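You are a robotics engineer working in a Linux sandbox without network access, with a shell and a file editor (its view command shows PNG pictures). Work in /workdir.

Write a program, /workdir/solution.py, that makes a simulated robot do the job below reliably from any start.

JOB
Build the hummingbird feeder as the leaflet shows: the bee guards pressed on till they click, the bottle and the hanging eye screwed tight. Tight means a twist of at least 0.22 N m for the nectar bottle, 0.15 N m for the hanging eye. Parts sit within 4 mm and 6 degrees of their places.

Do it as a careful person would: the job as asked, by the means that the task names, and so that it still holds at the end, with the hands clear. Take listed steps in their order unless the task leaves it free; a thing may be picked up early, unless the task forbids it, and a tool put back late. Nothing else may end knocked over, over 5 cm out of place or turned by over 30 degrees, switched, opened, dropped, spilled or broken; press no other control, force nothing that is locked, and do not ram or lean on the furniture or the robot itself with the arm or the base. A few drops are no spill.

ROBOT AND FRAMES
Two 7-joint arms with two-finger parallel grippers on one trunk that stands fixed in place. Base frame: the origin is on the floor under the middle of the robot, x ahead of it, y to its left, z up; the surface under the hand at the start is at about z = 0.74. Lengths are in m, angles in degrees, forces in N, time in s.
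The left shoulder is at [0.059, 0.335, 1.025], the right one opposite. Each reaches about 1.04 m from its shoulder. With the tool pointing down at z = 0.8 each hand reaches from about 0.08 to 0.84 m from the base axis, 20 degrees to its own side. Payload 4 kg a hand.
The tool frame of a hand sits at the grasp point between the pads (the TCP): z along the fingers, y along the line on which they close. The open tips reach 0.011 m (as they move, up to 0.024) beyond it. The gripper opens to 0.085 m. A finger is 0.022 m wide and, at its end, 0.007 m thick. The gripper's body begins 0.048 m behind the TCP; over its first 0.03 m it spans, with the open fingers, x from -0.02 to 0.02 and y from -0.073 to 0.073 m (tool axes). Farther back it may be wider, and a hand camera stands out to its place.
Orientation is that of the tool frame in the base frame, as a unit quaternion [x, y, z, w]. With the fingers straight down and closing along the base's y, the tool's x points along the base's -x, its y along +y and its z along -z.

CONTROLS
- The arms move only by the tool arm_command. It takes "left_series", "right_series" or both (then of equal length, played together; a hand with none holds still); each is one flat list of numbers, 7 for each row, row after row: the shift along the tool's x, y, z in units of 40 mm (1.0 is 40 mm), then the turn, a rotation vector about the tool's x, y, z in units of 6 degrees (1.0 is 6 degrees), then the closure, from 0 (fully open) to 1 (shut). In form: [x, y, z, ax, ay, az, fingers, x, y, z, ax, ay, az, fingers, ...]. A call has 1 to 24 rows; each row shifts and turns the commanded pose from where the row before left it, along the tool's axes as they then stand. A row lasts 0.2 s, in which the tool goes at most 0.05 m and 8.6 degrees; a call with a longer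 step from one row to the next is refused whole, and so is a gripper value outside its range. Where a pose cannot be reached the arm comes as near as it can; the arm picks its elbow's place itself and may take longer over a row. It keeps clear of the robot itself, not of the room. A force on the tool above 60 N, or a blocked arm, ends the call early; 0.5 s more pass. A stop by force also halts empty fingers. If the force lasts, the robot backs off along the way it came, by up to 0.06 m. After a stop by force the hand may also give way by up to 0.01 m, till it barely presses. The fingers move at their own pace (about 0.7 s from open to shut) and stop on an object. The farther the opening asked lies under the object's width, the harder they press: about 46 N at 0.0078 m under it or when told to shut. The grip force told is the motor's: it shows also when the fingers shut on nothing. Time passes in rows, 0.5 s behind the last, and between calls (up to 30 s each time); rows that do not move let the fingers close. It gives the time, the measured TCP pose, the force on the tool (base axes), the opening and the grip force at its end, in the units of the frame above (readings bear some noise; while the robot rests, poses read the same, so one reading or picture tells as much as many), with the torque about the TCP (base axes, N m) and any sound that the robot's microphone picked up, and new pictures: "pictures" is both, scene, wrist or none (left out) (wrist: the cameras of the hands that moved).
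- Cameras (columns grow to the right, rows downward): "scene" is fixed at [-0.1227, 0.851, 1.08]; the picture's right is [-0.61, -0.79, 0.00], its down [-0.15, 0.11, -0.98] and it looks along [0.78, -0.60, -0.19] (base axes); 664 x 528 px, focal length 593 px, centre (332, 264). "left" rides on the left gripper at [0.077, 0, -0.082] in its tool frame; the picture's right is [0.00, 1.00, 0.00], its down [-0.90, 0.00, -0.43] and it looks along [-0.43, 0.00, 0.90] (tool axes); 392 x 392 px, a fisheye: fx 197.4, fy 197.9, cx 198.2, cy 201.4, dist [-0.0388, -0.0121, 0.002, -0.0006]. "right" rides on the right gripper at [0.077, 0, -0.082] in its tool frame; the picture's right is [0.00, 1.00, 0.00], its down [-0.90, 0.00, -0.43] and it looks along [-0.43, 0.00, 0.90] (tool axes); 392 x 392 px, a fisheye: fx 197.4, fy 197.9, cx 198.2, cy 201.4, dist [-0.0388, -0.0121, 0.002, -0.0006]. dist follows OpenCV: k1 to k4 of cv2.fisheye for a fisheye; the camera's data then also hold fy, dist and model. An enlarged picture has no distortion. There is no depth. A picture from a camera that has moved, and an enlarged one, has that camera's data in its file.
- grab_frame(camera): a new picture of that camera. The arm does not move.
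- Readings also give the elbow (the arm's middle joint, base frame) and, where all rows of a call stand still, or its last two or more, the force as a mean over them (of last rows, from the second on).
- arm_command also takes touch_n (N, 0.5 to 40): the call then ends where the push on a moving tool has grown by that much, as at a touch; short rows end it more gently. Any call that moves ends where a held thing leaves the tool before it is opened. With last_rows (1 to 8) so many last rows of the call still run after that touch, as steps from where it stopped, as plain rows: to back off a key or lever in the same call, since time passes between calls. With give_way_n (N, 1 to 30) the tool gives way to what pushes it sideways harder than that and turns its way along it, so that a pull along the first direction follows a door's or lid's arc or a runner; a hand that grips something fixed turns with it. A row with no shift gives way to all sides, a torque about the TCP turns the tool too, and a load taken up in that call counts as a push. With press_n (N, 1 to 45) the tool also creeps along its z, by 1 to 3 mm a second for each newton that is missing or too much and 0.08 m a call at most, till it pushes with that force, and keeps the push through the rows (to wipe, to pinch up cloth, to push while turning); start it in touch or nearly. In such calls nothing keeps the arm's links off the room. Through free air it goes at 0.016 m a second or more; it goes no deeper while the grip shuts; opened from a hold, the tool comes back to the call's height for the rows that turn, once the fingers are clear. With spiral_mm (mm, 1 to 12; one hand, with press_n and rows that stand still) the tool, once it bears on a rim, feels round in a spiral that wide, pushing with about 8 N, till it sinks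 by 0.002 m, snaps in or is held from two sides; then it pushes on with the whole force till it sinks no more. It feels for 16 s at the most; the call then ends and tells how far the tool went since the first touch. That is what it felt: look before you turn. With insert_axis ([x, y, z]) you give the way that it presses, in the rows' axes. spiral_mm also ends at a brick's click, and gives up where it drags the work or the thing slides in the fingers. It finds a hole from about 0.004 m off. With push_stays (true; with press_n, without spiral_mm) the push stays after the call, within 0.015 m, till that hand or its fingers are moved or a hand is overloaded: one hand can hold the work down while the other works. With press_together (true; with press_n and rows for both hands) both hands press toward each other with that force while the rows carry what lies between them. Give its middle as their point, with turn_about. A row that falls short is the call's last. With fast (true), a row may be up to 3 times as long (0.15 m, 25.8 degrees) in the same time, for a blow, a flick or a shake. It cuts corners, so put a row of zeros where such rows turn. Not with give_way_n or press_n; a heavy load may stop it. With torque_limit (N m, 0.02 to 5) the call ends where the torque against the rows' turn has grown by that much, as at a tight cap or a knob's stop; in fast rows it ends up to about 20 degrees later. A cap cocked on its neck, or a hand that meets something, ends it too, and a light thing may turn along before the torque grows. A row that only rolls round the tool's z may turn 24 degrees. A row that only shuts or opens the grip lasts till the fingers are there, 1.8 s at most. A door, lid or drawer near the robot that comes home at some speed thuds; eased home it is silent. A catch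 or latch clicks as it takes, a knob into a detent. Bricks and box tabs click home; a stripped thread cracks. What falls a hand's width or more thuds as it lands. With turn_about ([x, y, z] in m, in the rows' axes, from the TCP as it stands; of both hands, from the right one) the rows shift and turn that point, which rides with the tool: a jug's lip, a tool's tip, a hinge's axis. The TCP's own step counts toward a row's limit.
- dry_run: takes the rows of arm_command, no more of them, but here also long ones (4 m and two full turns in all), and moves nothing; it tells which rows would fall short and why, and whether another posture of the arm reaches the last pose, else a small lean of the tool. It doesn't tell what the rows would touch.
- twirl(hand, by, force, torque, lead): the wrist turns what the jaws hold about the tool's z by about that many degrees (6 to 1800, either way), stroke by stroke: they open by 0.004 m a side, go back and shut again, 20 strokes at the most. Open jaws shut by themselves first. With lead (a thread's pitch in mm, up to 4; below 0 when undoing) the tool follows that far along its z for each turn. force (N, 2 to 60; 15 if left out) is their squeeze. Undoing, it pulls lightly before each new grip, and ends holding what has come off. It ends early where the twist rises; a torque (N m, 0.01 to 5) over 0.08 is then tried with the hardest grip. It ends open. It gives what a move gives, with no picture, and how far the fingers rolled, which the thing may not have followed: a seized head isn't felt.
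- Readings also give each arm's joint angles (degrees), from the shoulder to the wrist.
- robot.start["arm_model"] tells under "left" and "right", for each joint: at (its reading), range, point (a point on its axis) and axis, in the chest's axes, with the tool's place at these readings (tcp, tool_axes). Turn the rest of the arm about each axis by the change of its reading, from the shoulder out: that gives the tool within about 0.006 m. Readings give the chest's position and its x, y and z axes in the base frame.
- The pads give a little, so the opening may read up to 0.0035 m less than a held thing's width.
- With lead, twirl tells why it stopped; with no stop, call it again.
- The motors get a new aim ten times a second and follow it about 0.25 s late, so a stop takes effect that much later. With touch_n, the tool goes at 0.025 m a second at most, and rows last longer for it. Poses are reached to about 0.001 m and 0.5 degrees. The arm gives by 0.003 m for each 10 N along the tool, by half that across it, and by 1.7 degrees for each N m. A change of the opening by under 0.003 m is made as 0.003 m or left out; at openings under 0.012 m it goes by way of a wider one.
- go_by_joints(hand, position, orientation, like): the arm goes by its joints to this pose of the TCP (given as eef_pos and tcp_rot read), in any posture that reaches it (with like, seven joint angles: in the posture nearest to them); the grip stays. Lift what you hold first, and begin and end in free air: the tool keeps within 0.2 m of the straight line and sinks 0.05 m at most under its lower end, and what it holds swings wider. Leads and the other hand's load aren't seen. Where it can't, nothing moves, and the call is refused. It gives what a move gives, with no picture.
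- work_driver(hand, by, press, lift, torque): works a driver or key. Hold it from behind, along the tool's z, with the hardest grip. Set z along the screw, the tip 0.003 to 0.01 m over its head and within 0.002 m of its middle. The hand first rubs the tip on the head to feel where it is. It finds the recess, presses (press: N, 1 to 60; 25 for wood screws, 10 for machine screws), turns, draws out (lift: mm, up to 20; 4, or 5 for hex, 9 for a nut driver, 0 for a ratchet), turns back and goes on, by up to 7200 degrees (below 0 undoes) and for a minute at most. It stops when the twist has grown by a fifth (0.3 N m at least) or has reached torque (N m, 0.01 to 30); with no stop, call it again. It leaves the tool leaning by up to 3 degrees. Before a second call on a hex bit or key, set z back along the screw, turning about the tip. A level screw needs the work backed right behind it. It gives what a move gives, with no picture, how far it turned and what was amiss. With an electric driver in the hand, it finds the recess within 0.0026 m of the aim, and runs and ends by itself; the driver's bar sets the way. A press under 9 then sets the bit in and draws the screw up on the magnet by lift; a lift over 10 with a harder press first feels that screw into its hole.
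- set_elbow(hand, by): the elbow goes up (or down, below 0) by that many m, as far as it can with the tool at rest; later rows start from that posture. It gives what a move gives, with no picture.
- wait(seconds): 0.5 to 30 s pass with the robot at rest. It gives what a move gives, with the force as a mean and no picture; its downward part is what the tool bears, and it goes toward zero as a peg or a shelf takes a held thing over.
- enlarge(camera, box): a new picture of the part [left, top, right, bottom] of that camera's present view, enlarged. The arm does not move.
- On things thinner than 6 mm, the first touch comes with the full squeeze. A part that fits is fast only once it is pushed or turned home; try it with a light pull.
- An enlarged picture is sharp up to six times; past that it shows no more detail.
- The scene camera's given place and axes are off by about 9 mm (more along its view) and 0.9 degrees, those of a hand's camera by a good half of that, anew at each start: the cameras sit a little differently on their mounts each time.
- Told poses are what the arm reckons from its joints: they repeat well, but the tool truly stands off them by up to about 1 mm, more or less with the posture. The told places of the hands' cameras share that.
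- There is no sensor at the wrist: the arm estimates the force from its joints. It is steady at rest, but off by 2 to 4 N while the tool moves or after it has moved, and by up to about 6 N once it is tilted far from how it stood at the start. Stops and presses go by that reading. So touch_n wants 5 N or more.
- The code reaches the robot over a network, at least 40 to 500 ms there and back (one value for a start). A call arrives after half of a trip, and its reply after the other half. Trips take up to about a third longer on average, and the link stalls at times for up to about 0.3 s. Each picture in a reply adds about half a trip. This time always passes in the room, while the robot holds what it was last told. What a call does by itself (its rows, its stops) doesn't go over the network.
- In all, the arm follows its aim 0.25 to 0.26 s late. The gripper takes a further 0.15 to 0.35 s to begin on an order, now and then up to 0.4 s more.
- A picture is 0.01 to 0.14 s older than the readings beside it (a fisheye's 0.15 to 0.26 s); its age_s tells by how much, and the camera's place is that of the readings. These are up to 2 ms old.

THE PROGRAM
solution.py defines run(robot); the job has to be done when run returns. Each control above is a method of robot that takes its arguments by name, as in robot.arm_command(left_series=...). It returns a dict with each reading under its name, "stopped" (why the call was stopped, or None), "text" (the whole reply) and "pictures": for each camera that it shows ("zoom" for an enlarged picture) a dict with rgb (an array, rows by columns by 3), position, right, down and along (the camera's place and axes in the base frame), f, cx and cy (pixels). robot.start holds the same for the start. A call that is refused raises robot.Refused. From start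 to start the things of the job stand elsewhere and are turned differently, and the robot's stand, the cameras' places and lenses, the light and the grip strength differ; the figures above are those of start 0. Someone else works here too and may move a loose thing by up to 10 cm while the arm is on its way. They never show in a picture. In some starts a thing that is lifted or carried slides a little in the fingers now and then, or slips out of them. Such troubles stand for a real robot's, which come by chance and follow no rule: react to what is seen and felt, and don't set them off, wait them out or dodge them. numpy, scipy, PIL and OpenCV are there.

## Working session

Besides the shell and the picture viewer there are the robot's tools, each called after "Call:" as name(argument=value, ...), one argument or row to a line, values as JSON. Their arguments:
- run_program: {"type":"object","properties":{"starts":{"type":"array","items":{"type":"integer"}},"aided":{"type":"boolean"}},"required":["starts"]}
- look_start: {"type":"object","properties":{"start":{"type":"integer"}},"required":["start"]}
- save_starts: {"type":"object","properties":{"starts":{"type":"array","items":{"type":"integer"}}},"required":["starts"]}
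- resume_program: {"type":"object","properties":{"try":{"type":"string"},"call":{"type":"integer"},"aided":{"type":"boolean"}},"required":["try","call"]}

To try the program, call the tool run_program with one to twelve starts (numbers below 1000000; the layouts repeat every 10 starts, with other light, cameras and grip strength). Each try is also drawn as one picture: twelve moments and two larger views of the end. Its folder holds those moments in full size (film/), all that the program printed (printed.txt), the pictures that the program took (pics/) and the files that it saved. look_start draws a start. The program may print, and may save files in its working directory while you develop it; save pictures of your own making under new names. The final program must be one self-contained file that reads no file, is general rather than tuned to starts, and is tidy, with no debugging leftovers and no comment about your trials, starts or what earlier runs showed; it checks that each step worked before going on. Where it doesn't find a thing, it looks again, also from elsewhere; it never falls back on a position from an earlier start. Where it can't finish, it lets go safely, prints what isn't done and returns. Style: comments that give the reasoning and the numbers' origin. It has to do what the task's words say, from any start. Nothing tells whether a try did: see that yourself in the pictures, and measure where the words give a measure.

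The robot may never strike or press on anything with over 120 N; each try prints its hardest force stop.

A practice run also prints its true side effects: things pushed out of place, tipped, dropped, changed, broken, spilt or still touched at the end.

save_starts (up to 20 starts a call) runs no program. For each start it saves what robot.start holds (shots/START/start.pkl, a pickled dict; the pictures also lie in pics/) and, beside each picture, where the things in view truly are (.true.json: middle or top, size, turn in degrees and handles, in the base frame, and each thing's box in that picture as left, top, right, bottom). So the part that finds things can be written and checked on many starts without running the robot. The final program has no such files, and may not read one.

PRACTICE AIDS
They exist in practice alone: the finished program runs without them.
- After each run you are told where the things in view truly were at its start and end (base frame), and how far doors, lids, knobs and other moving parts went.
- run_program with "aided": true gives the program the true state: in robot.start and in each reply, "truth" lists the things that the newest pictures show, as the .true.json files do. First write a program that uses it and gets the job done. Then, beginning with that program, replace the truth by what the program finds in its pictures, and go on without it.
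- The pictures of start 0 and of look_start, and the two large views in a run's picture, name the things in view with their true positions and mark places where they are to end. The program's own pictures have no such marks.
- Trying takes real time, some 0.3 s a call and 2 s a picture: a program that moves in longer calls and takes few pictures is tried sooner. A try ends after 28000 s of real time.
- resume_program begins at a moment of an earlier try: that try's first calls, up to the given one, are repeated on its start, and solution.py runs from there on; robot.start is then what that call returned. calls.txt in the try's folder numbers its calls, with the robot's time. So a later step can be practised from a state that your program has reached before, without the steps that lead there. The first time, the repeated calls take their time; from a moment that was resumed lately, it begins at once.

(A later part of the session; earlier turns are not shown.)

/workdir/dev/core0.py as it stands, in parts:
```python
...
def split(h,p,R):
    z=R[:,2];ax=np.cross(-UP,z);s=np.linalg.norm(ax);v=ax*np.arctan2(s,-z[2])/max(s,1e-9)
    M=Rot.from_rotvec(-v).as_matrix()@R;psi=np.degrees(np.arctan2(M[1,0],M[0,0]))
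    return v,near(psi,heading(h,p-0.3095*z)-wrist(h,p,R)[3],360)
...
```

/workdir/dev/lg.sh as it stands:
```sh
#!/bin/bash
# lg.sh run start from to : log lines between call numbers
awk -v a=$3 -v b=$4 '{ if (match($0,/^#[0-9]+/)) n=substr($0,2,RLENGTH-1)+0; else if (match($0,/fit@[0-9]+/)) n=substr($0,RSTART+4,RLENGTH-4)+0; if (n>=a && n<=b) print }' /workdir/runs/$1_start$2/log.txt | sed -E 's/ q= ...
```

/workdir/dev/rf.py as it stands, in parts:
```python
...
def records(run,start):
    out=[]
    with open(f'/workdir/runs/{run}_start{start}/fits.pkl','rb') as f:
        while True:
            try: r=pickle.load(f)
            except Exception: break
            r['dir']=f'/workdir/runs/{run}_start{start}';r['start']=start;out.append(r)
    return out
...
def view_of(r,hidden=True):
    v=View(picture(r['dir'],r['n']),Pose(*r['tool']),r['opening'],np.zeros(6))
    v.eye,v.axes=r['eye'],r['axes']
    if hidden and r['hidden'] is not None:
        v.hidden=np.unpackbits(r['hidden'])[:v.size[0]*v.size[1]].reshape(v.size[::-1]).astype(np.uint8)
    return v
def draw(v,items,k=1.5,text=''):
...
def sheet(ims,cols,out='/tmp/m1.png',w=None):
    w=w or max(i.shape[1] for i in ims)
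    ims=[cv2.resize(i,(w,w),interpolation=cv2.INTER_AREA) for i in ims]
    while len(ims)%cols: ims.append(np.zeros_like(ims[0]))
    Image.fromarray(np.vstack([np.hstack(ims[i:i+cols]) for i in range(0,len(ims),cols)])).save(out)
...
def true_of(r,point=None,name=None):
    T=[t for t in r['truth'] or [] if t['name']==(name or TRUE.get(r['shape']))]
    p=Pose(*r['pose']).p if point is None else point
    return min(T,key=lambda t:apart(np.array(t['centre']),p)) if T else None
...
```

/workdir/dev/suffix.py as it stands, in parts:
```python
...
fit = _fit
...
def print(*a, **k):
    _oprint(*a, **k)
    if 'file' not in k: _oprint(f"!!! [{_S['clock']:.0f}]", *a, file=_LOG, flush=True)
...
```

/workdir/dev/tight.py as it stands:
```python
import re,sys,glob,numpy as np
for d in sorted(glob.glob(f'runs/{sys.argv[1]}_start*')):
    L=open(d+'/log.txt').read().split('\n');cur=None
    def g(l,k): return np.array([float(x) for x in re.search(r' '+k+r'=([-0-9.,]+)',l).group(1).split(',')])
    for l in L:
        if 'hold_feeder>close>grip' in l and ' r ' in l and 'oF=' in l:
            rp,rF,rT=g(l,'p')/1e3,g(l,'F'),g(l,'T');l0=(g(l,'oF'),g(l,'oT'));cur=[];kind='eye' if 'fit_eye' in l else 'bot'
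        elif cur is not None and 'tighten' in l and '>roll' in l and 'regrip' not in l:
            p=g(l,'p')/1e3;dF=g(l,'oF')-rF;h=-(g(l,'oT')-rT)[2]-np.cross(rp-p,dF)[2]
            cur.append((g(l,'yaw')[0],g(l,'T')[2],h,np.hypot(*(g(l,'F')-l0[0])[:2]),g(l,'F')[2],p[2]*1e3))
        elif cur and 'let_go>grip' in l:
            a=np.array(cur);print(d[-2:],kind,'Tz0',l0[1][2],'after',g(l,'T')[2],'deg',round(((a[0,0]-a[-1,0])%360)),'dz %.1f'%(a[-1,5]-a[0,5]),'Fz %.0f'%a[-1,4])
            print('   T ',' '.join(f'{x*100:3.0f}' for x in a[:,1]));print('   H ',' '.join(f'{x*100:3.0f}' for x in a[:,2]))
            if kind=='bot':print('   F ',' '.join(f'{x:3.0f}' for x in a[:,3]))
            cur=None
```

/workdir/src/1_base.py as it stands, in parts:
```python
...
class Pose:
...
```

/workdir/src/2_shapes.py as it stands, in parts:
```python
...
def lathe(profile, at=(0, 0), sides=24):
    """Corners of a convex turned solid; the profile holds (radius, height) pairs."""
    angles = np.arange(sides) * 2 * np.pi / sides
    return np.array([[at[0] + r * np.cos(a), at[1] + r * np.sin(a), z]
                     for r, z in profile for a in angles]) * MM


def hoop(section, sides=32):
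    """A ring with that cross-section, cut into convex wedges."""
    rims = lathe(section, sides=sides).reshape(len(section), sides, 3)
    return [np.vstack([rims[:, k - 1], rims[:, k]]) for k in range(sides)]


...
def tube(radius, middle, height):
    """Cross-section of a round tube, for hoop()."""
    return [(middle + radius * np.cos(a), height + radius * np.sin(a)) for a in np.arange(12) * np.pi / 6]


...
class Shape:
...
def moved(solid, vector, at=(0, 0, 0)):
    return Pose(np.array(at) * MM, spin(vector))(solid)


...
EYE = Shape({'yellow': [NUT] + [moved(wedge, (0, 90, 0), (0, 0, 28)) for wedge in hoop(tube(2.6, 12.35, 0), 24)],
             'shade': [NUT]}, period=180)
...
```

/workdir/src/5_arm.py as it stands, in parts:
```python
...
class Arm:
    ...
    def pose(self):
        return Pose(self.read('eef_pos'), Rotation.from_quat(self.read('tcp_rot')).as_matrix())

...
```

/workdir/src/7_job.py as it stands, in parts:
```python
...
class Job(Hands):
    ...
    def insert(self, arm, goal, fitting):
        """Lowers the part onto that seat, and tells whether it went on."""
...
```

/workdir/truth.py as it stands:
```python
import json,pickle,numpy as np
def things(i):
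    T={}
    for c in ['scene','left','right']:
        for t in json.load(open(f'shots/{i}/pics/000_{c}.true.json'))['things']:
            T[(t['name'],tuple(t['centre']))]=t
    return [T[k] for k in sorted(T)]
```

View /tmp/m1.png

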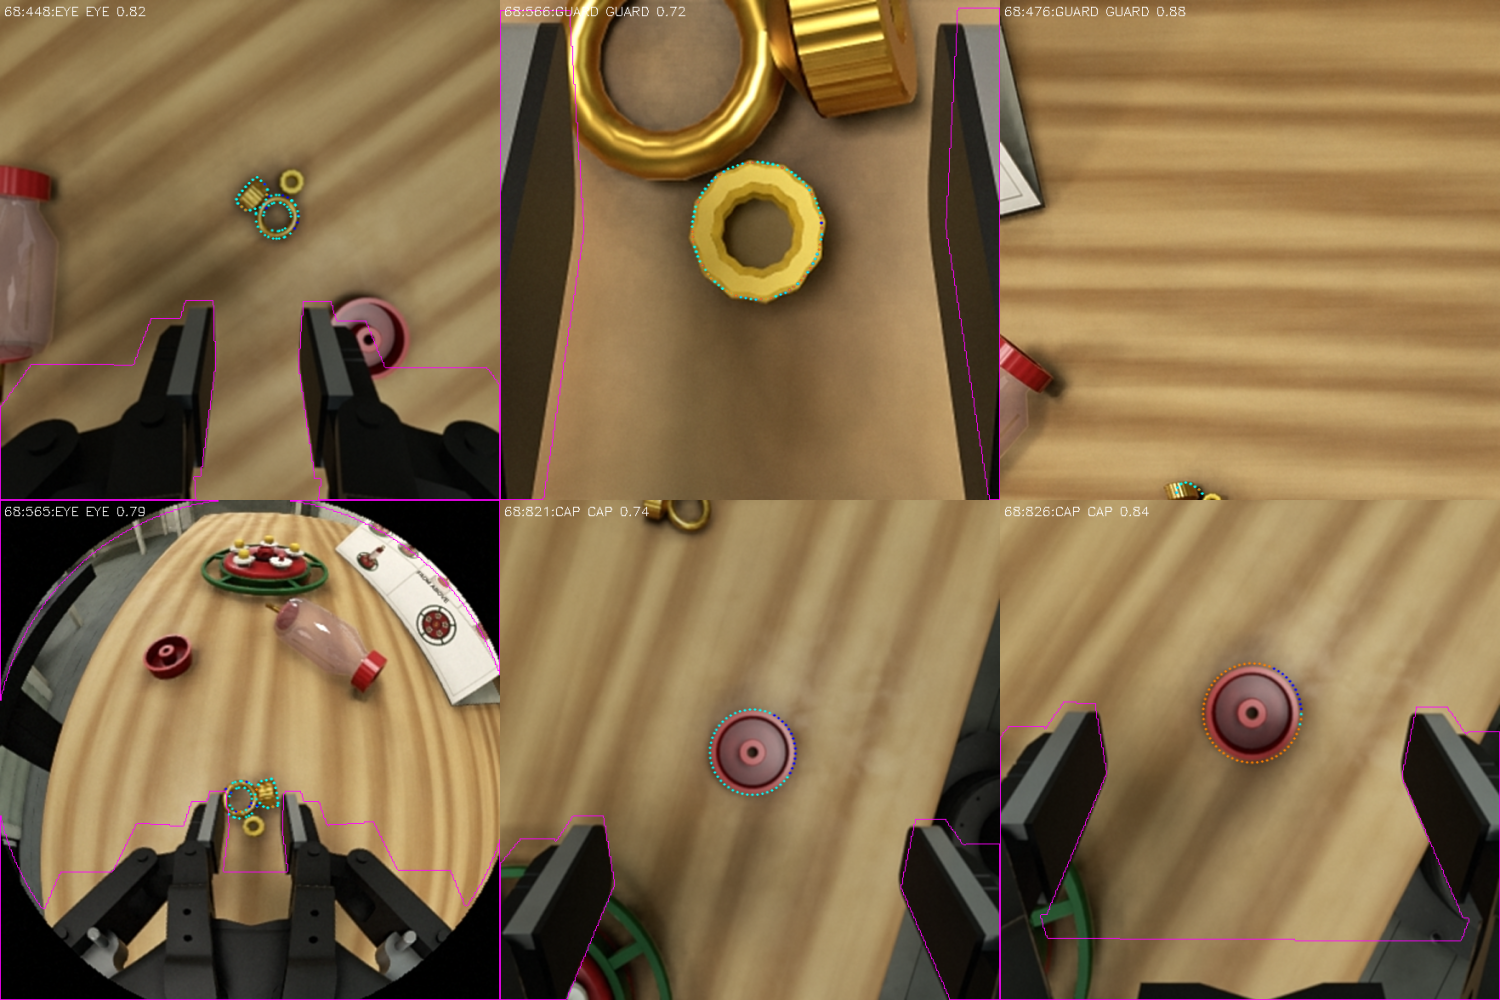

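```bash
cd /workdir; export OMP_NUM_THREADS=1 OPENBLAS_NUM_THREADS=1; for s in 58 59 61 64 65 67 69; do awk -v s=$s '/^#[0-9]+/{n=$1} /^!!!/{print s,n,$0}' runs/013_start$s/log.txt | cut -c1-130; done; echo; grep -l "held thing left" runs/01[0-3]*/log.txt | tr '\n' ' '; python3 dev/tight.py 013 2>&1 | cut -c1-220 | tail -18
```

```text
58 #368 !!! [553] bee guard: the fingers missed the bee guard
58 #623 !!! [1006] The feeder is built.
59 #595 !!! [766] The feeder is built.
61 #63 !!! [79] feeder base: the left camera could not be checked
61 #661 !!! [831] hanging eye: the moat has wandered off its axis
61 #758 !!! [944] The feeder is built.
64 #63 !!! [98] perch ring: the perch ring is not where it was seen
64 #583 !!! [851] hanging eye: the moat has wandered off its axis
64 #675 !!! [990] The feeder is built.
65 #100 !!! [124] gasket: stopped in row 3 (left hand): the held thing left the tool; the commanded pose is now the measured one
65 #465 !!! [596] hanging eye: stopped in row 6 (left hand): the held thing left the tool; the commanded pose is now the measured 
65 #614 !!! [810] The feeder is built.
67 #150 !!! [203] flower: the flower is not where it was seen
67 #503 !!! [644] hanging eye: the fingers missed the hanging eye
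67 #518 !!! [663] hanging eye: the fingers missed the hanging eye
67 #661 !!! [890] The feeder is built.
69 #548 !!! [886] The feeder is built.

runs/010_start0/log.txt runs/010_start10/log.txt runs/010_start20/log.txt runs/010_start30/log.txt runs/012_start50/log.txt runs/012_start52/log.txt runs/013_start62/log.txt runs/013_start65/log.txt runs/013_start68/log.txt    F    5   5   6   7   7   8   5
65 eye Tz0 0.14 after -0.07 deg 14 dz 0.0 Fz 4
   T   12  18  21  26  33  29  33  37  38  40  37  41  42  36  33  43  35  33  40  48  47  45  14
   H  -12  -1   6   4  22  -1   4  30  26  21  -7  15   8  11   7  41  23  20  14  38  38  42  16
67 bot Tz0 0.09 after 0.07 deg 5 dz 0.1 Fz 5
   T   10  31  44  36  51  54  52  55  19  16  10
   H    8   3  31  27  30  18  19  23  35  36  42
   F    3   2   5   4   5   6   6   7   7   6   6
67 eye Tz0 0.08 after -0.01 deg 15 dz -0.1 Fz 7
   T   24  24  35  26  36  25  18  32  36  38  35  30  29  25  26  25  13  37  48  30  45  48   7
   H  -23  -4  19  -1  12  32  22  14  39  25   7  -4  31  34  22  43   8  45  53  10  46  41   8
69 bot Tz0 -0.02 after 0.0 deg 13 dz 0.9 Fz 5
   T   27  22  45  41  48  57  53   2
   H    1 -10   3   7  13  17  22  47
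   F    5   5   6   7   7   6   7   8
69 eye Tz0 -0.04 after 0.0 deg 11 dz 0.0 Fz 4
   T   19  20  20  24  29  21  19  30  47  28  40  45  51  52  30  -1
   H   14  17  19  21  18  25  21  24  29   1  31  39  43  25  12 -17
```

```bash
cd /workdir; export OMP_NUM_THREADS=1 OPENBLAS_NUM_THREADS=1; dev/lg.sh 013 58 361 368 175 | grep -v "relax"; echo; dev/lg.sh 013 67 495 533 175 | grep -v "relax\|let_go\|park"; echo;  dev/lg.sh 013 61 18 63 150 | grep -E "calibrate [FG]|MOUNT" | head -32
```

```text
#362 [544] take>GO l n=18 p=588.9,-25.6,831.1 yaw=-0 tilt=28.1 F=0.4,-0.4,0.1 Tz=-0.07 w=30.0 gf=0  
   fit@364 identify GUARD s=0.96 n=174 c=595.4,-23.5,747.5 lean=0 yaw=0.0 moved=0.2,-0.5,0.0 TRUE d=-0.6,0.5,0.5 z=0.747 tilt=0 dyaw=-11
   plan l bee guard at 595,-24,747 style=(28, 0, 0) side=0 cost=0.25 -> seat 715,146,784
#365 [547] take>close>travel>park>go>glide r n=2 p=400.3,-559.5,1001.1 yaw=-20 tilt=-0.0 F=0.8,-1.4,0.2 Tz=0.11 w=30.0 gf=0  
#366 [548] take>close>GO l n=2 p=588.8,-23.0,829.6 yaw=0 tilt=28.1 F=1.8,-1.1,1.2 Tz=0.10 w=30.0 gf=0  
#367 [552] take>close>feel l n=13 p=589.6,-23.0,769.5 yaw=-0 tilt=27.7 F=0.2,-2.1,0.5 Tz=0.11 w=30.0 gf=0  
#368 [553] take>close>grip l n=1 p=589.7,-23.0,769.5 yaw=-0 tilt=27.7 F=0.1,-2.2,0.6 Tz=0.12 w=0.0 gf=36  
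!!! [553] bee guard: the fingers missed the bee guard

   fit@496 locate RING s=0.97 n=608 c=685.5,155.2,754.5 lean=0 yaw=-100.5 moved=-0.0,0.6,0.0 TRUE d=0.5,0.2,-0.5 z=0.755 tilt=0 dyaw=-1
   fit@497 check MOAT s=0.73 n=465 c=686.4,156.5,901.0 lean=0 yaw=-28.1 moved=0.4,0.8,0.0 TRUE d=0.4,-0.5,0.0 z=0.901 tilt=0 dyaw=16
=== fit_eye after call 497 at 633 s
   plan l hanging eye at 718,-1,747 style=(20, 0, 0) side=-63 cost=6.75 -> table 641,352,753
#499 [637] take>GO l n=9 p=720.0,-4.7,826.7 yaw=-62 tilt=20.2 F=2.1,-0.1,2.8 Tz=-0.11 w=47.6 gf=0  
   fit@501 confirm EYE s=0.78 n=323 c=717.3,-0.8,747.4 lean=105 yaw=117.2 moved=-0.4,0.7,0.0 TRUE d=-0.7,0.2,-0.6 z=0.748 tilt=105 dyaw=-35
   plan l hanging eye at 717,-1,747 style=(20, 0, 0) side=-63 cost=6.34 -> table 641,352,753
#502 [642] take>close>feel l n=13 p=719.1,-2.4,767.4 yaw=-63 tilt=19.9 F=2.9,-0.4,1.8 Tz=-0.09 w=47.6 gf=0  
#503 [644] take>close>grip l n=1 p=719.3,-3.4,771.6 yaw=-63 tilt=20.2 F=1.6,0.7,6.1 Tz=-0.19 w=25.4 gf=7  
!!! [644] hanging eye: the fingers missed the hanging eye
#508 [651] recover>overlook>GO l n=9 p=634.7,42.1,910.0 yaw=-27 tilt=45.0 F=2.9,-0.5,1.9 Tz=0.04 w=47.6 gf=0  
   fit@509 locate RING s=0.97 n=124 c=687.1,156.5,754.5 lean=0 yaw=-100.5 moved=1.6,1.3,0.0 fish TRUE d=2.1,1.5,-0.5 z=0.755 tilt=0 dyaw=-1
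   PARTS 16 eye(717,-1/105)
=== fit_eye after call 511 at 651 s
   plan l hanging eye at 717,-1,747 style=(20, 0, 0) side=-63 cost=6.90 -> table 641,352,753
#513 [656] take>GO l n=9 p=718.3,-3.5,827.0 yaw=-63 tilt=19.9 F=1.6,0.6,1.3 Tz=-0.17 w=47.6 gf=0  
   fit@515 confirm EYE s=0.81 n=315 c=720.2,-3.5,747.4 lean=105 yaw=115.7 moved=3.4,-2.4,0.0 TRUE d=0.2,0.5,-0.6 z=0.748 tilt=105 dyaw=-35
   plan l hanging eye at 720,-3,747 style=(20, 0, 0) side=-64 cost=6.62 -> table 641,352,753
#516 [657] take>close>GO l n=2 p=721.3,-6.5,826.9 yaw=-64 tilt=20.3 F=1.3,0.3,1.9 Tz=0.14 w=47.6 gf=0  
#517 [661] take>close>feel l n=13 p=720.7,-6.1,768.0 yaw=-65 tilt=20.0 F=1.0,1.3,2.3 Tz=0.08 w=47.6 gf=0  
#518 [663] take>close>grip l n=1 p=721.8,-6.1,771.2 yaw=-65 tilt=19.7 F=0.9,1.0,4.6 Tz=-0.03 w=26.5 gf=2  
!!! [663] hanging eye: the fingers missed the hanging eye
#523 [670] recover>overlook>GO l n=9 p=637.0,37.5,909.5 yaw=-27 tilt=45.0 F=2.5,0.3,1.6 Tz=0.00 w=47.6 gf=0  
   fit@524 locate RING s=0.97 n=122 c=687.1,156.7,754.5 lean=0 yaw=-100.7 moved=0.0,0.2,0.0 fish TRUE d=2.1,1.7,-0.5 z=0.755 tilt=0 dyaw=-1
   PARTS 16 eye(720,-3/105)
=== fit_eye after call 526 at 670 s
   plan l hanging eye at 720,-3,747 style=(20, 0, 0) side=-64 cost=6.94 -> table 621,345,753
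#528 [676] take>GO l n=9 p=720.8,-6.6,827.7 yaw=-64 tilt=20.2 F=1.9,-1.0,2.2 Tz=-0.11 w=47.6 gf=0  
   fit@530 confirm EYE s=0.81 n=319 c=720.8,-4.5,747.4 lean=105 yaw=113.9 moved=1.2,-0.7,0.0 TRUE d=-0.2,0.5,-0.6 z=0.748 tilt=105 dyaw=-35
   plan l hanging eye at 721,-4,747 style=(20, 0, 0) side=-66 cost=6.53 -> table 641,378,753
#531 [679] take>close>feel l n=13 p=722.0,-7.6,767.4 yaw=-66 tilt=19.8 F=2.2,-0.3,2.4 Tz=0.13 w=47.6 gf=0  
#532 [681] take>close>grip l n=1 p=722.0,-7.3,768.0 yaw=-66 tilt=19.9 F=1.5,-0.4,4.1 Tz=0.14 w=29.6 gf=17  

   fit@19 calibrate FLOWER s=0.49 n=159 c=564.4,-127.0,744.0 lean=0 yaw=44.4 moved=-5.0,-1.2,-3.0 TRUE d=1.4,-4.0,-3.0 z=0.747 tilt=0 dyaw=-32
   fit@23 calibrate FLOWER s=0.95 n=159 c=563.4,-122.2,740.8 lean=0 yaw=3.4 moved=-6.0,3.6,-6.2 TRUE d=0.4,0.8,-6.2 z=0.747 tilt=0 dyaw=-1
   fit@26 calibrate FLOWER s=0.94 n=163 c=563.8,-119.9,741.1 lean=0 yaw=3.5 moved=-5.6,5.9,-5.9 TRUE d=0.8,3.1,-5.9 z=0.747 tilt=0 dyaw=-1
   fit@19 calibrate FLOWER s=0.68 n=156 c=563.5,-123.7,747.0 lean=0 yaw=7.9 moved=-0.2,0.3,0.0 TRUE d=0.5,-0.7,0.0 z=0.747 tilt=0 dyaw=4
   fit@23 calibrate FLOWER s=0.75 n=167 c=563.8,-124.1,747.0 lean=0 yaw=6.6 moved=0.1,-0.2,0.0 TRUE d=0.8,-1.1,0.0 z=0.747 tilt=0 dyaw=3
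   fit@26 calibrate FLOWER s=0.87 n=167 c=563.7,-124.0,747.0 lean=0 yaw=3.6 moved=-0.1,-0.0,0.0 TRUE d=0.7,-1.0,0.0 z=0.747 tilt=0 dyaw=-0
   fit@19 calibrate FLOWER s=0.93 n=153 c=563.7,-123.9,747.0 lean=0 yaw=3.0 moved=-0.0,-0.1,0.0 TRUE d=0.7,-0.9,0.0 z=0.747 tilt=0 dyaw=-1
   fit@23 calibrate FLOWER s=0.94 n=160 c=563.6,-123.8,747.0 lean=0 yaw=2.8 moved=-0.0,0.0,0.0 TRUE d=0.6,-0.8,0.0 z=0.747 tilt=0 dyaw=-1
   fit@26 calibrate FLOWER s=0.93 n=165 c=563.7,-123.8,747.0 lean=0 yaw=3.0 moved=0.0,0.1,0.0 TRUE d=0.7,-0.8,0.0 z=0.747 tilt=0 dyaw=-1
   fit@19 calibrate FLOWER s=0.94 n=155 c=563.6,-123.9,747.0 lean=0 yaw=2.8 moved=-0.0,-0.0,0.0 TRUE d=0.6,-0.9,0.0 z=0.747 tilt=0 dyaw=-1
   fit@23 calibrate FLOWER s=0.93 n=162 c=563.6,-123.8,747.0 lean=0 yaw=2.8 moved=-0.0,-0.0,0.0 TRUE d=0.6,-0.8,0.0 z=0.747 tilt=0 dyaw=-1
   fit@26 calibrate FLOWER s=0.92 n=168 c=563.8,-123.8,747.0 lean=0 yaw=3.0 moved=0.1,0.0,0.0 TRUE d=0.8,-0.8,0.0 z=0.747 tilt=0 dyaw=-1
   MOUNT right -1.42,0.32,-3.82,0.10,-0.48,0.54
   fit@36 calibrate FLOWER s=0.95 n=112 c=546.1,-3.3,737.8 lean=0 yaw=33.9 moved=-0.1,-3.0,-9.2 TRUE d=-0.9,0.7,-9.2 z=0.747 tilt=0 dyaw=-0
   fit@39 calibrate FLOWER s=0.50 n=161 c=550.4,-2.2,741.5 lean=0 yaw=68.4 moved=4.1,-1.9,-5.5 TRUE d=3.4,1.8,-5.5 z=0.747 tilt=0 dyaw=34
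   fit@42 calibrate FLOWER s=0.95 n=152 c=550.5,0.3,735.1 lean=0 yaw=33.7 moved=4.2,0.6,-11.9 TRUE d=3.5,4.3,-11.9 z=0.747 tilt=0 dyaw=-0
   fit@46 calibrate FLOWER s=0.53 n=149 c=544.2,-8.6,737.3 lean=0 yaw=89.0 moved=-2.1,-8.3,-9.7 TRUE d=-2.8,-4.6,-9.7 z=0.747 tilt=0 dyaw=-17
   fit@49 calibrate FLOWER s=0.64 n=152 c=543.5,-9.6,735.4 lean=0 yaw=96.3 moved=-2.7,-9.3,-11.6 TRUE d=-3.5,-5.6,-11.6 z=0.747 tilt=0 dyaw=-10
   fit@36 calibrate FLOWER s=0.59 n=114 c=548.3,-4.7,747.0 lean=0 yaw=45.8 moved=1.0,-0.6,0.0 TRUE d=1.3,-0.7,0.0 z=0.747 tilt=0 dyaw=12
   fit@39 calibrate FLOWER s=0.43 n=166 c=547.3,-4.7,747.0 lean=0 yaw=58.7 moved=-0.0,-0.6,0.0 TRUE d=0.3,-0.7,0.0 z=0.747 tilt=0 dyaw=25
   fit@42 calibrate FLOWER s=0.27 n=162 c=547.1,-4.4,747.0 lean=0 yaw=58.9 moved=-0.2,-0.3,0.0 TRUE d=0.1,-0.4,0.0 z=0.747 tilt=0 dyaw=25
   fit@46 calibrate FLOWER s=0.28 n=158 c=547.1,-4.5,747.0 lean=0 yaw=59.2 moved=-0.1,-0.4,0.0 TRUE d=0.1,-0.5,0.0 z=0.747 tilt=0 dyaw=25
   fit@49 calibrate FLOWER s=0.47 n=163 c=546.9,-3.1,747.0 lean=0 yaw=49.6 moved=-0.4,1.1,0.0 TRUE d=-0.1,0.9,0.0 z=0.747 tilt=0 dyaw=16
   fit@50 calibrate GASKET s=1.00 n=155 c=586.4,112.5,730.7 lean=0 yaw=-0.8 moved=-1.2,-5.4,-12.3 TRUE d=-3.6,-5.5,-12.3 z=0.743 tilt=0 dyaw=20
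   fit@54 calibrate GASKET s=0.98 n=256 c=592.0,123.4,731.9 lean=0 yaw=-0.2 moved=4.4,5.5,-11.1 TRUE d=2.0,5.4,-11.1 z=0.743 tilt=0 dyaw=21
   fit@57 calibrate GASKET s=1.00 n=257 c=591.5,95.3,731.9 lean=0 yaw=-0.8 moved=4.0,-22.6,-11.1 TRUE d=2.5,30.3,-11.1 z=0.743 tilt=0 dyaw=13
   fit@61 calibrate GASKET s=0.05 n=235 c=585.8,96.3,737.4 lean=0 yaw=1.9 moved=-1.8,-21.5,-5.6 TRUE d=-3.2,31.3,-5.6 z=0.743 tilt=0 dyaw=16
```

```bash
cd /workdir; export OMP_NUM_THREADS=1 OPENBLAS_NUM_THREADS=1; for s in 58 59 61 64 65 67 69; do echo "== $s"; grep -E "fit@[0-9]+ (axes|check (MOAT|EYE|CAP))" runs/013_start$s/log.txt | sed -E 's/ n=[0-9]+//; s/ lean=0//; s/ yaw=[-0-9.]+//; s/ dyaw.*//' | cut -c4-130; done; cat dev/mk.sh; wc -l dev/mock.py
```

```text
== 58
fit@484 check CAP s=0.66 c=696.5,178.8,891.0 moved=0.7,-0.2,0.0 TRUE d=-0.5,0.8,43.0 z=0.848 tilt=0
fit@507 check MOAT s=0.82 c=696.7,179.7,901.0 moved=0.2,0.3,0.0 TRUE d=-0.3,0.7,0.0 z=0.901 tilt=0
fit@611 axes MOAT s=0.61 c=695.6,181.3,901.0 moved=1.8,1.5,0.0 TRUE d=-0.4,0.3,0.0 z=0.901 tilt=0
fit@619 check EYE s=0.62 c=696.1,178.7,932.5 moved=-0.4,-2.5,0.0 TRUE d=-0.9,-1.3,-0.5 z=0.933 tilt=0
== 59
fit@401 check CAP s=0.66 c=699.4,188.2,891.0 moved=1.1,0.2,0.0 TRUE d=0.4,-0.8,43.0 z=0.848 tilt=0
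fit@424 check MOAT s=0.71 c=699.4,188.9,901.0 moved=-0.3,-0.1,0.0 TRUE d=0.4,-1.1,0.0 z=0.901 tilt=0
fit@583 axes MOAT s=0.66 c=701.4,190.5,901.0 moved=0.3,2.0,0.0 TRUE d=0.4,0.5,0.0 z=0.901 tilt=0
fit@591 check EYE s=0.48 c=699.7,186.6,932.5 moved=-1.1,-1.2,0.0 TRUE d=-1.3,-2.4,-0.5 z=0.933 tilt=0
== 61
fit@496 check CAP s=0.59 c=642.3,234.1,891.0 moved=0.8,1.1,0.0 TRUE d=0.3,0.1,43.0 z=0.848 tilt=0
fit@519 check MOAT s=0.80 c=641.1,234.3,901.0 moved=-0.6,0.8,0.0 TRUE d=0.1,-0.7,0.0 z=0.901 tilt=0
fit@660 axes MOAT s=0.66 c=643.0,235.5,901.0 moved=1.3,-2.1,0.0 TRUE d=1.0,-0.5,0.0 z=0.901 tilt=0
fit@678 axes EYE s=0.81 c=642.2,235.1,932.5 moved=0.3,0.4,0.0 TRUE d=0.2,-0.9,-1.5 z=0.934 tilt=0
fit@678 axes MOAT s=0.75 c=642.2,235.4,901.0 moved=0.0,0.3,0.0 TRUE d=0.2,-0.6,0.0 z=0.901 tilt=0
fit@746 axes MOAT s=0.64 c=637.1,238.9,901.0 moved=-2.4,1.3,0.0 TRUE d=1.1,-0.1,0.0 z=0.901 tilt=0
fit@754 check EYE s=0.62 c=637.3,239.1,932.5 moved=0.6,0.2,0.0 TRUE d=-0.7,-0.9,-0.5 z=0.933 tilt=0
== 64
fit@437 check CAP s=0.59 c=705.9,242.6,891.0 moved=0.5,0.2,0.0 TRUE d=-0.1,-0.4,43.0 z=0.848 tilt=0
fit@459 check MOAT s=0.83 c=705.3,242.9,901.0 moved=-0.1,-0.0,0.0 TRUE d=0.3,-0.1,0.0 z=0.901 tilt=0
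fit@582 axes MOAT s=0.59 c=705.3,243.7,901.0 moved=-3.6,-0.4,0.0 TRUE d=0.3,0.7,0.0 z=0.901 tilt=0
fit@602 axes EYE s=0.59 c=708.9,242.1,932.5 moved=2.2,-0.9,0.0 TRUE d=1.9,-0.9,-1.5 z=0.934 tilt=0
fit@602 axes MOAT s=0.87 c=706.2,243.3,901.0 moved=-2.6,1.3,0.0 TRUE d=0.2,-0.7,0.0 z=0.901 tilt=0
fit@663 axes MOAT s=0.61 c=686.6,243.6,901.0 moved=-0.8,-2.0,0.0 TRUE d=0.6,0.6,0.0 z=0.901 tilt=0
fit@671 check EYE s=0.44 c=685.0,240.4,932.5 moved=-0.5,-3.1,0.0 TRUE d=-1.0,-2.6,-0.5 z=0.933 tilt=0
== 65
fit@404 check CAP s=0.62 c=699.3,277.5,891.0 moved=0.2,-0.8,0.0 TRUE d=0.3,-0.5,43.0 z=0.848 tilt=0
fit@427 check MOAT s=0.80 c=698.1,277.1,901.0 moved=-1.3,-1.4,0.0 TRUE d=0.1,0.1,0.0 z=0.901 tilt=0
fit@602 axes MOAT s=0.64 c=699.2,278.9,901.0 moved=-0.1,2.2,0.0 TRUE d=0.2,0.9,0.0 z=0.901 tilt=0
fit@610 check EYE s=0.50 c=700.3,275.7,932.5 moved=0.1,-3.2,0.0 TRUE d=0.3,-2.3,-0.5 z=0.933 tilt=0
== 67
fit@474 check CAP s=0.67 c=686.0,155.5,891.0 moved=0.4,0.2,0.0 TRUE d=-0.0,0.5,43.0 z=0.848 tilt=0
fit@497 check MOAT s=0.73 c=686.4,156.5,901.0 moved=0.4,0.8,0.0 TRUE d=0.4,-0.5,0.0 z=0.901 tilt=0
fit@649 axes MOAT s=0.60 c=686.4,154.4,901.0 moved=-0.5,0.8,0.0 TRUE d=0.4,-0.6,0.0 z=0.901 tilt=0
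fit@657 check EYE s=0.42 c=684.3,154.7,932.5 moved=-2.7,0.8,0.0 TRUE d=-2.7,0.7,-0.5 z=0.933 tilt=0
== 69
fit@394 check CAP s=0.65 c=707.9,189.0,891.0 moved=0.1,-0.4,0.0 TRUE d=-0.1,-1.0,43.0 z=0.848 tilt=0
fit@416 check MOAT s=0.76 c=707.8,190.4,901.0 moved=0.4,1.0,0.0 TRUE d=-0.2,-0.6,0.0 z=0.901 tilt=0
fit@536 axes MOAT s=0.61 c=707.2,188.9,901.0 moved=-0.4,-0.3,0.0 TRUE d=0.2,-1.1,0.0 z=0.901 tilt=0
fit@544 check EYE s=0.50 c=704.4,192.4,932.5 moved=-2.3,1.1,0.0 TRUE d=-2.6,1.4,-0.5 z=0.933 tilt=0
#!/bin/bash
# mk.sh trouble starts...
cd /workdir; export OMP_NUM_THREADS=1 OPENBLAS_NUM_THREADS=1; t=$1; shift
printf '%s\n' "$@" | xargs -P 2 -I{} sh -c "timeout 280 python3 dev/mock.py $t {} > /tmp/mock_{}.txt 2>&1"
for n in "$@"; do cat /tmp/mock_$n.txt | grep -v -E "mounted (flower|perch|gasket|ant)|engaged|left takes (flower|bee|gasket|perch|ant|feeder)|right takes bee guard.*0.792|hand in (gasket|feeder base)$|takes (nectar|hanging).*tilt 0 " | uniq | cut -c1-200; done
254 dev/mock.py
```

```bash
cd /workdir; export OMP_NUM_THREADS=1 OPENBLAS_NUM_THREADS=1; cat > /tmp/a.py <<'E'
import sys; sys.path.insert(0,'/workdir/dev')
from rf import *
for run,S in (('012',range(50,58)),('013',(58,59,61,64,65,67,69))):
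  for s in S:
    out=[]
    for r in records(run,s):
        if r['truth'] and ('fit_eye' in r['chain'] or 'fit_moat' in r['chain']):
            T={t['name']:np.array(t['centre']) for t in r['truth']}
            if 'ant moat' in T and 'nectar bottle' in T and T['ant moat'][2]>0.89 and T['ant moat'][2]<0.905:
                d=tuple(np.rint((T['ant moat']-T['nectar bottle'])[:2]*1e3).astype(int).tolist())
                if not out or out[-1][1]!=d: out.append((r['n'],d))
    print(run,s,out[-7:])
E
python3 /tmp/a.py; python3 dev/rf.py 013 4 390 58:611:MOAT 58:619:EYE 64:582:MOAT 64:602:EYE 64:671:EYE 67:657:EYE 69:544:EYE 61:754:EYE
```

```text
012 50 [(525, (1, -1)), (617, (1, 0)), (619, (1, 1)), (636, (1, 0))]
012 51 []
012 52 [(530, (1, 1)), (645, (1, 4)), (647, (2, 4)), (649, (1, 4)), (651, (2, 4)), (653, (2, 3))]
012 53 [(693, (0, 0)), (800, (-1, 0)), (812, (0, 0))]
012 54 [(603, (1, 0)), (700, (-1, 0))]
012 55 [(577, (0, -1)), (681, (-1, 0)), (683, (-1, -1)), (685, (-1, 0)), (687, (0, 0))]
012 56 [(523, (0, 1)), (536, (0, 0)), (626, (0, 1)), (628, (0, 0)), (630, (-1, 0)), (632, (0, 1))]
012 57 []
013 58 [(506, (0, 0)), (580, (0, 1)), (611, (0, 2)), (618, (0, 1))]
013 59 [(423, (0, 1)), (513, (1, 0)), (518, (0, 1))]
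013 61 [(660, (0, 1)), (677, (0, 0)), (702, (-1, 0)), (704, (-1, 1)), (706, (0, 1)), (712, (-1, 1)), (753, (0, 1))]
013 64 [(554, (-1, 1)), (582, (-1, 0)), (601, (-1, 1)), (613, (0, 0)), (622, (1, 0)), (663, (0, -1)), (670, (1, 0))]
013 65 [(426, (-1, -1)), (563, (-1, 0)), (569, (0, 0)), (574, (-1, 0))]
013 67 [(496, (0, 2)), (611, (-1, -1)), (613, (0, 0)), (619, (-1, 0)), (656, (0, 0))]
013 69 [(415, (1, 1)), (509, (0, 0)), (515, (-1, 1)), (536, (0, 1)), (543, (-1, 0))]
```

View /tmp/m1.png

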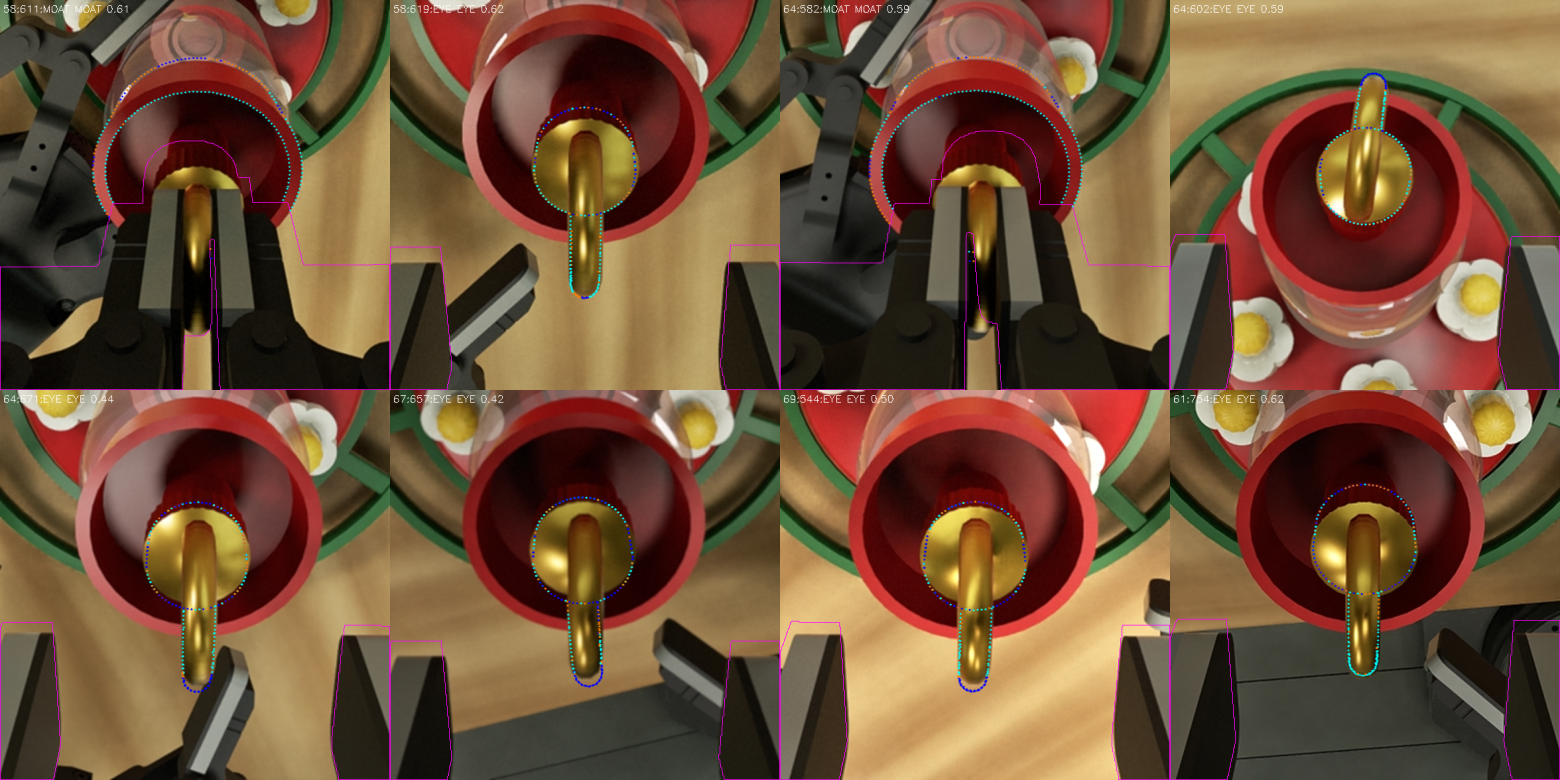

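```bash
cd /workdir; export OMP_NUM_THREADS=1 OPENBLAS_NUM_THREADS=1; cat > /tmp/a.py <<'E'
import sys; sys.path.insert(0,'/workdir/dev')
from rf import *
LOOP=[moved(wedge, (0, 90, 0), (0, 0, 28)) for wedge in hoop(tube(2.6, 12.35, 0), 24)]
TOP=Shape({'yellow':[lathe([(10.4,9.3),(3,14.6)])]+LOOP},period=180)
ims=[]
for run,S in (('012',range(50,58)),('013',(58,59,61,64,65,67,69))):
  for s in S:
    for r in records(run,s):
        if r['shape']=='EYE' and r['truth'] and r['pose'][0][2]>0.85:
            t=true_of(r)
            if not t: continue
            v=view_of(r); g=Pose(*r['guess']); row=f"{s}:{r['n']} {r['chain'].split('>')[-1]:8}"
            X=Pose(*r['tool']).R
            for sh in (EYE,TOP):
                f=fit(v,sh,g,r['reach'],*r['args'],**r['kw'])
                d=(f.pose(EYE.middle)-t['centre'])*1e3
                row+=f" | s={f.support:.2f} n={f.seen:3} dx={d@X[:,0]:5.1f} dy={d@X[:,1]:5.1f}"
            print(row, f"guess dx={(g(EYE.middle)-t['centre'])*1e3@X[:,0]:.1f}")
            if run=='013' and 'line_up' in r['chain']: ims.append(draw(v,[(TOP,f.pose)]))
sheet(ims[:8],4,w=350)
E
python3 /tmp/a.py
```

```text
50:567 line_up  | s=0.58 n=117 dx= -2.0 dy= -0.3 | s=0.50 n= 98 dx= -1.4 dy=  1.5 guess dx=-1.4
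52:589 line_up  | s=0.55 n=142 dx= -0.8 dy= -0.8 | s=0.44 n= 80 dx= -0.3 dy= -1.4 guess dx=-1.2
53:750 line_up  | s=0.53 n=144 dx=  0.0 dy=  0.9 | s=0.45 n= 85 dx=  0.8 dy=  1.6 guess dx=-1.1
54:643 line_up  | s=0.48 n=141 dx=  0.5 dy= -0.5 | s=0.51 n=108 dx=  0.4 dy= -1.7 guess dx=0.4
55:620 line_up  | s=0.54 n=134 dx= -0.3 dy= -0.4 | s=0.33 n=111 dx= -0.4 dy=  1.0 guess dx=-1.0
56:575 line_up  | s=0.62 n=203 dx=  0.6 dy= -0.1 | s=0.38 n=117 dx=  0.9 dy=  1.0 guess dx=0.3
58:537 line_up  | s=0.43 n=155 dx= -1.2 dy= -0.2 | s=0.26 n=141 dx= -0.1 dy=  0.2 guess dx=-0.9
58:619 check    | s=0.62 n=264 dx= -1.4 dy= -0.9 | s=0.54 n=151 dx=  0.5 dy= -0.8 guess dx=1.1
59:464 line_up  | s=0.55 n=202 dx=  0.4 dy=  0.1 | s=0.33 n=148 dx=  1.1 dy=  0.2 guess dx=-0.7
59:591 check    | s=0.48 n=269 dx= -2.7 dy= -0.3 | s=0.70 n=173 dx=  0.5 dy= -0.3 guess dx=-1.1
61:560 line_up  | s=0.48 n=135 dx= -0.0 dy=  0.8 | s=0.29 n= 95 dx=  0.2 dy=  0.2 guess dx=-0.3
61:678 axes     | s=0.81 n=234 dx=  0.1 dy=  0.5 | s=0.95 n=167 dx=  0.1 dy=  0.4 guess dx=0.2
61:691 confirm  | s=0.67 n=304 dx= -0.4 dy= -0.6 | s=0.86 n=212 dx= -0.4 dy= -0.7 guess dx=-0.2
61:696 confirm  | s=0.47 n=222 dx= -2.2 dy=  0.6 | s=0.77 n=143 dx=  0.6 dy=  0.5 guess dx=0.3
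61:754 check    | s=0.62 n=253 dx= -0.6 dy=  0.9 | s=0.74 n=151 dx= -0.4 dy=  1.0 guess dx=-1.2
64:499 line_up  | s=0.53 n=144 dx= -0.1 dy=  0.2 | s=0.43 n= 82 dx=  0.1 dy=  0.8 guess dx=-1.1
64:602 axes     | s=0.59 n=220 dx=  0.3 dy=  0.7 | s=0.60 n=148 dx= -1.4 dy=  0.4 guess dx=-1.3
64:627 confirm  | s=0.56 n=268 dx= -0.9 dy= -0.1 | s=0.60 n=177 dx= -0.8 dy= -0.1 guess dx=-0.3
64:632 confirm  | s=0.57 n=239 dx= -2.8 dy=  0.3 | s=0.59 n=147 dx=  0.4 dy=  0.3 guess dx=-1.4
64:671 check    | s=0.44 n=244 dx= -2.8 dy=  0.2 | s=0.64 n=168 dx=  0.7 dy=  0.1 guess dx=0.2
65:508 line_up  | s=0.55 n=118 dx= -0.2 dy=  1.1 | s=0.40 n= 58 dx=  0.3 dy=  0.9 guess dx=-0.5
65:610 check    | s=0.50 n=240 dx= -2.3 dy=  0.1 | s=0.64 n=153 dx=  1.1 dy= -0.1 guess dx=0.9
67:563 line_up  | s=0.47 n=143 dx= -0.4 dy=  0.2 | s=0.35 n= 84 dx= -0.3 dy=  1.4 guess dx=-1.0
67:657 check    | s=0.42 n=255 dx= -2.8 dy=  0.1 | s=0.68 n=150 dx=  1.0 dy=  0.1 guess dx=0.0
69:457 line_up  | s=0.57 n=124 dx=  0.0 dy=  0.0 | s=0.41 n= 97 dx=  0.2 dy=  1.6 guess dx=0.0
69:544 check    | s=0.50 n=249 dx= -2.9 dy=  0.6 | s=0.47 n=150 dx=  0.5 dy=  0.5 guess dx=-0.4
```

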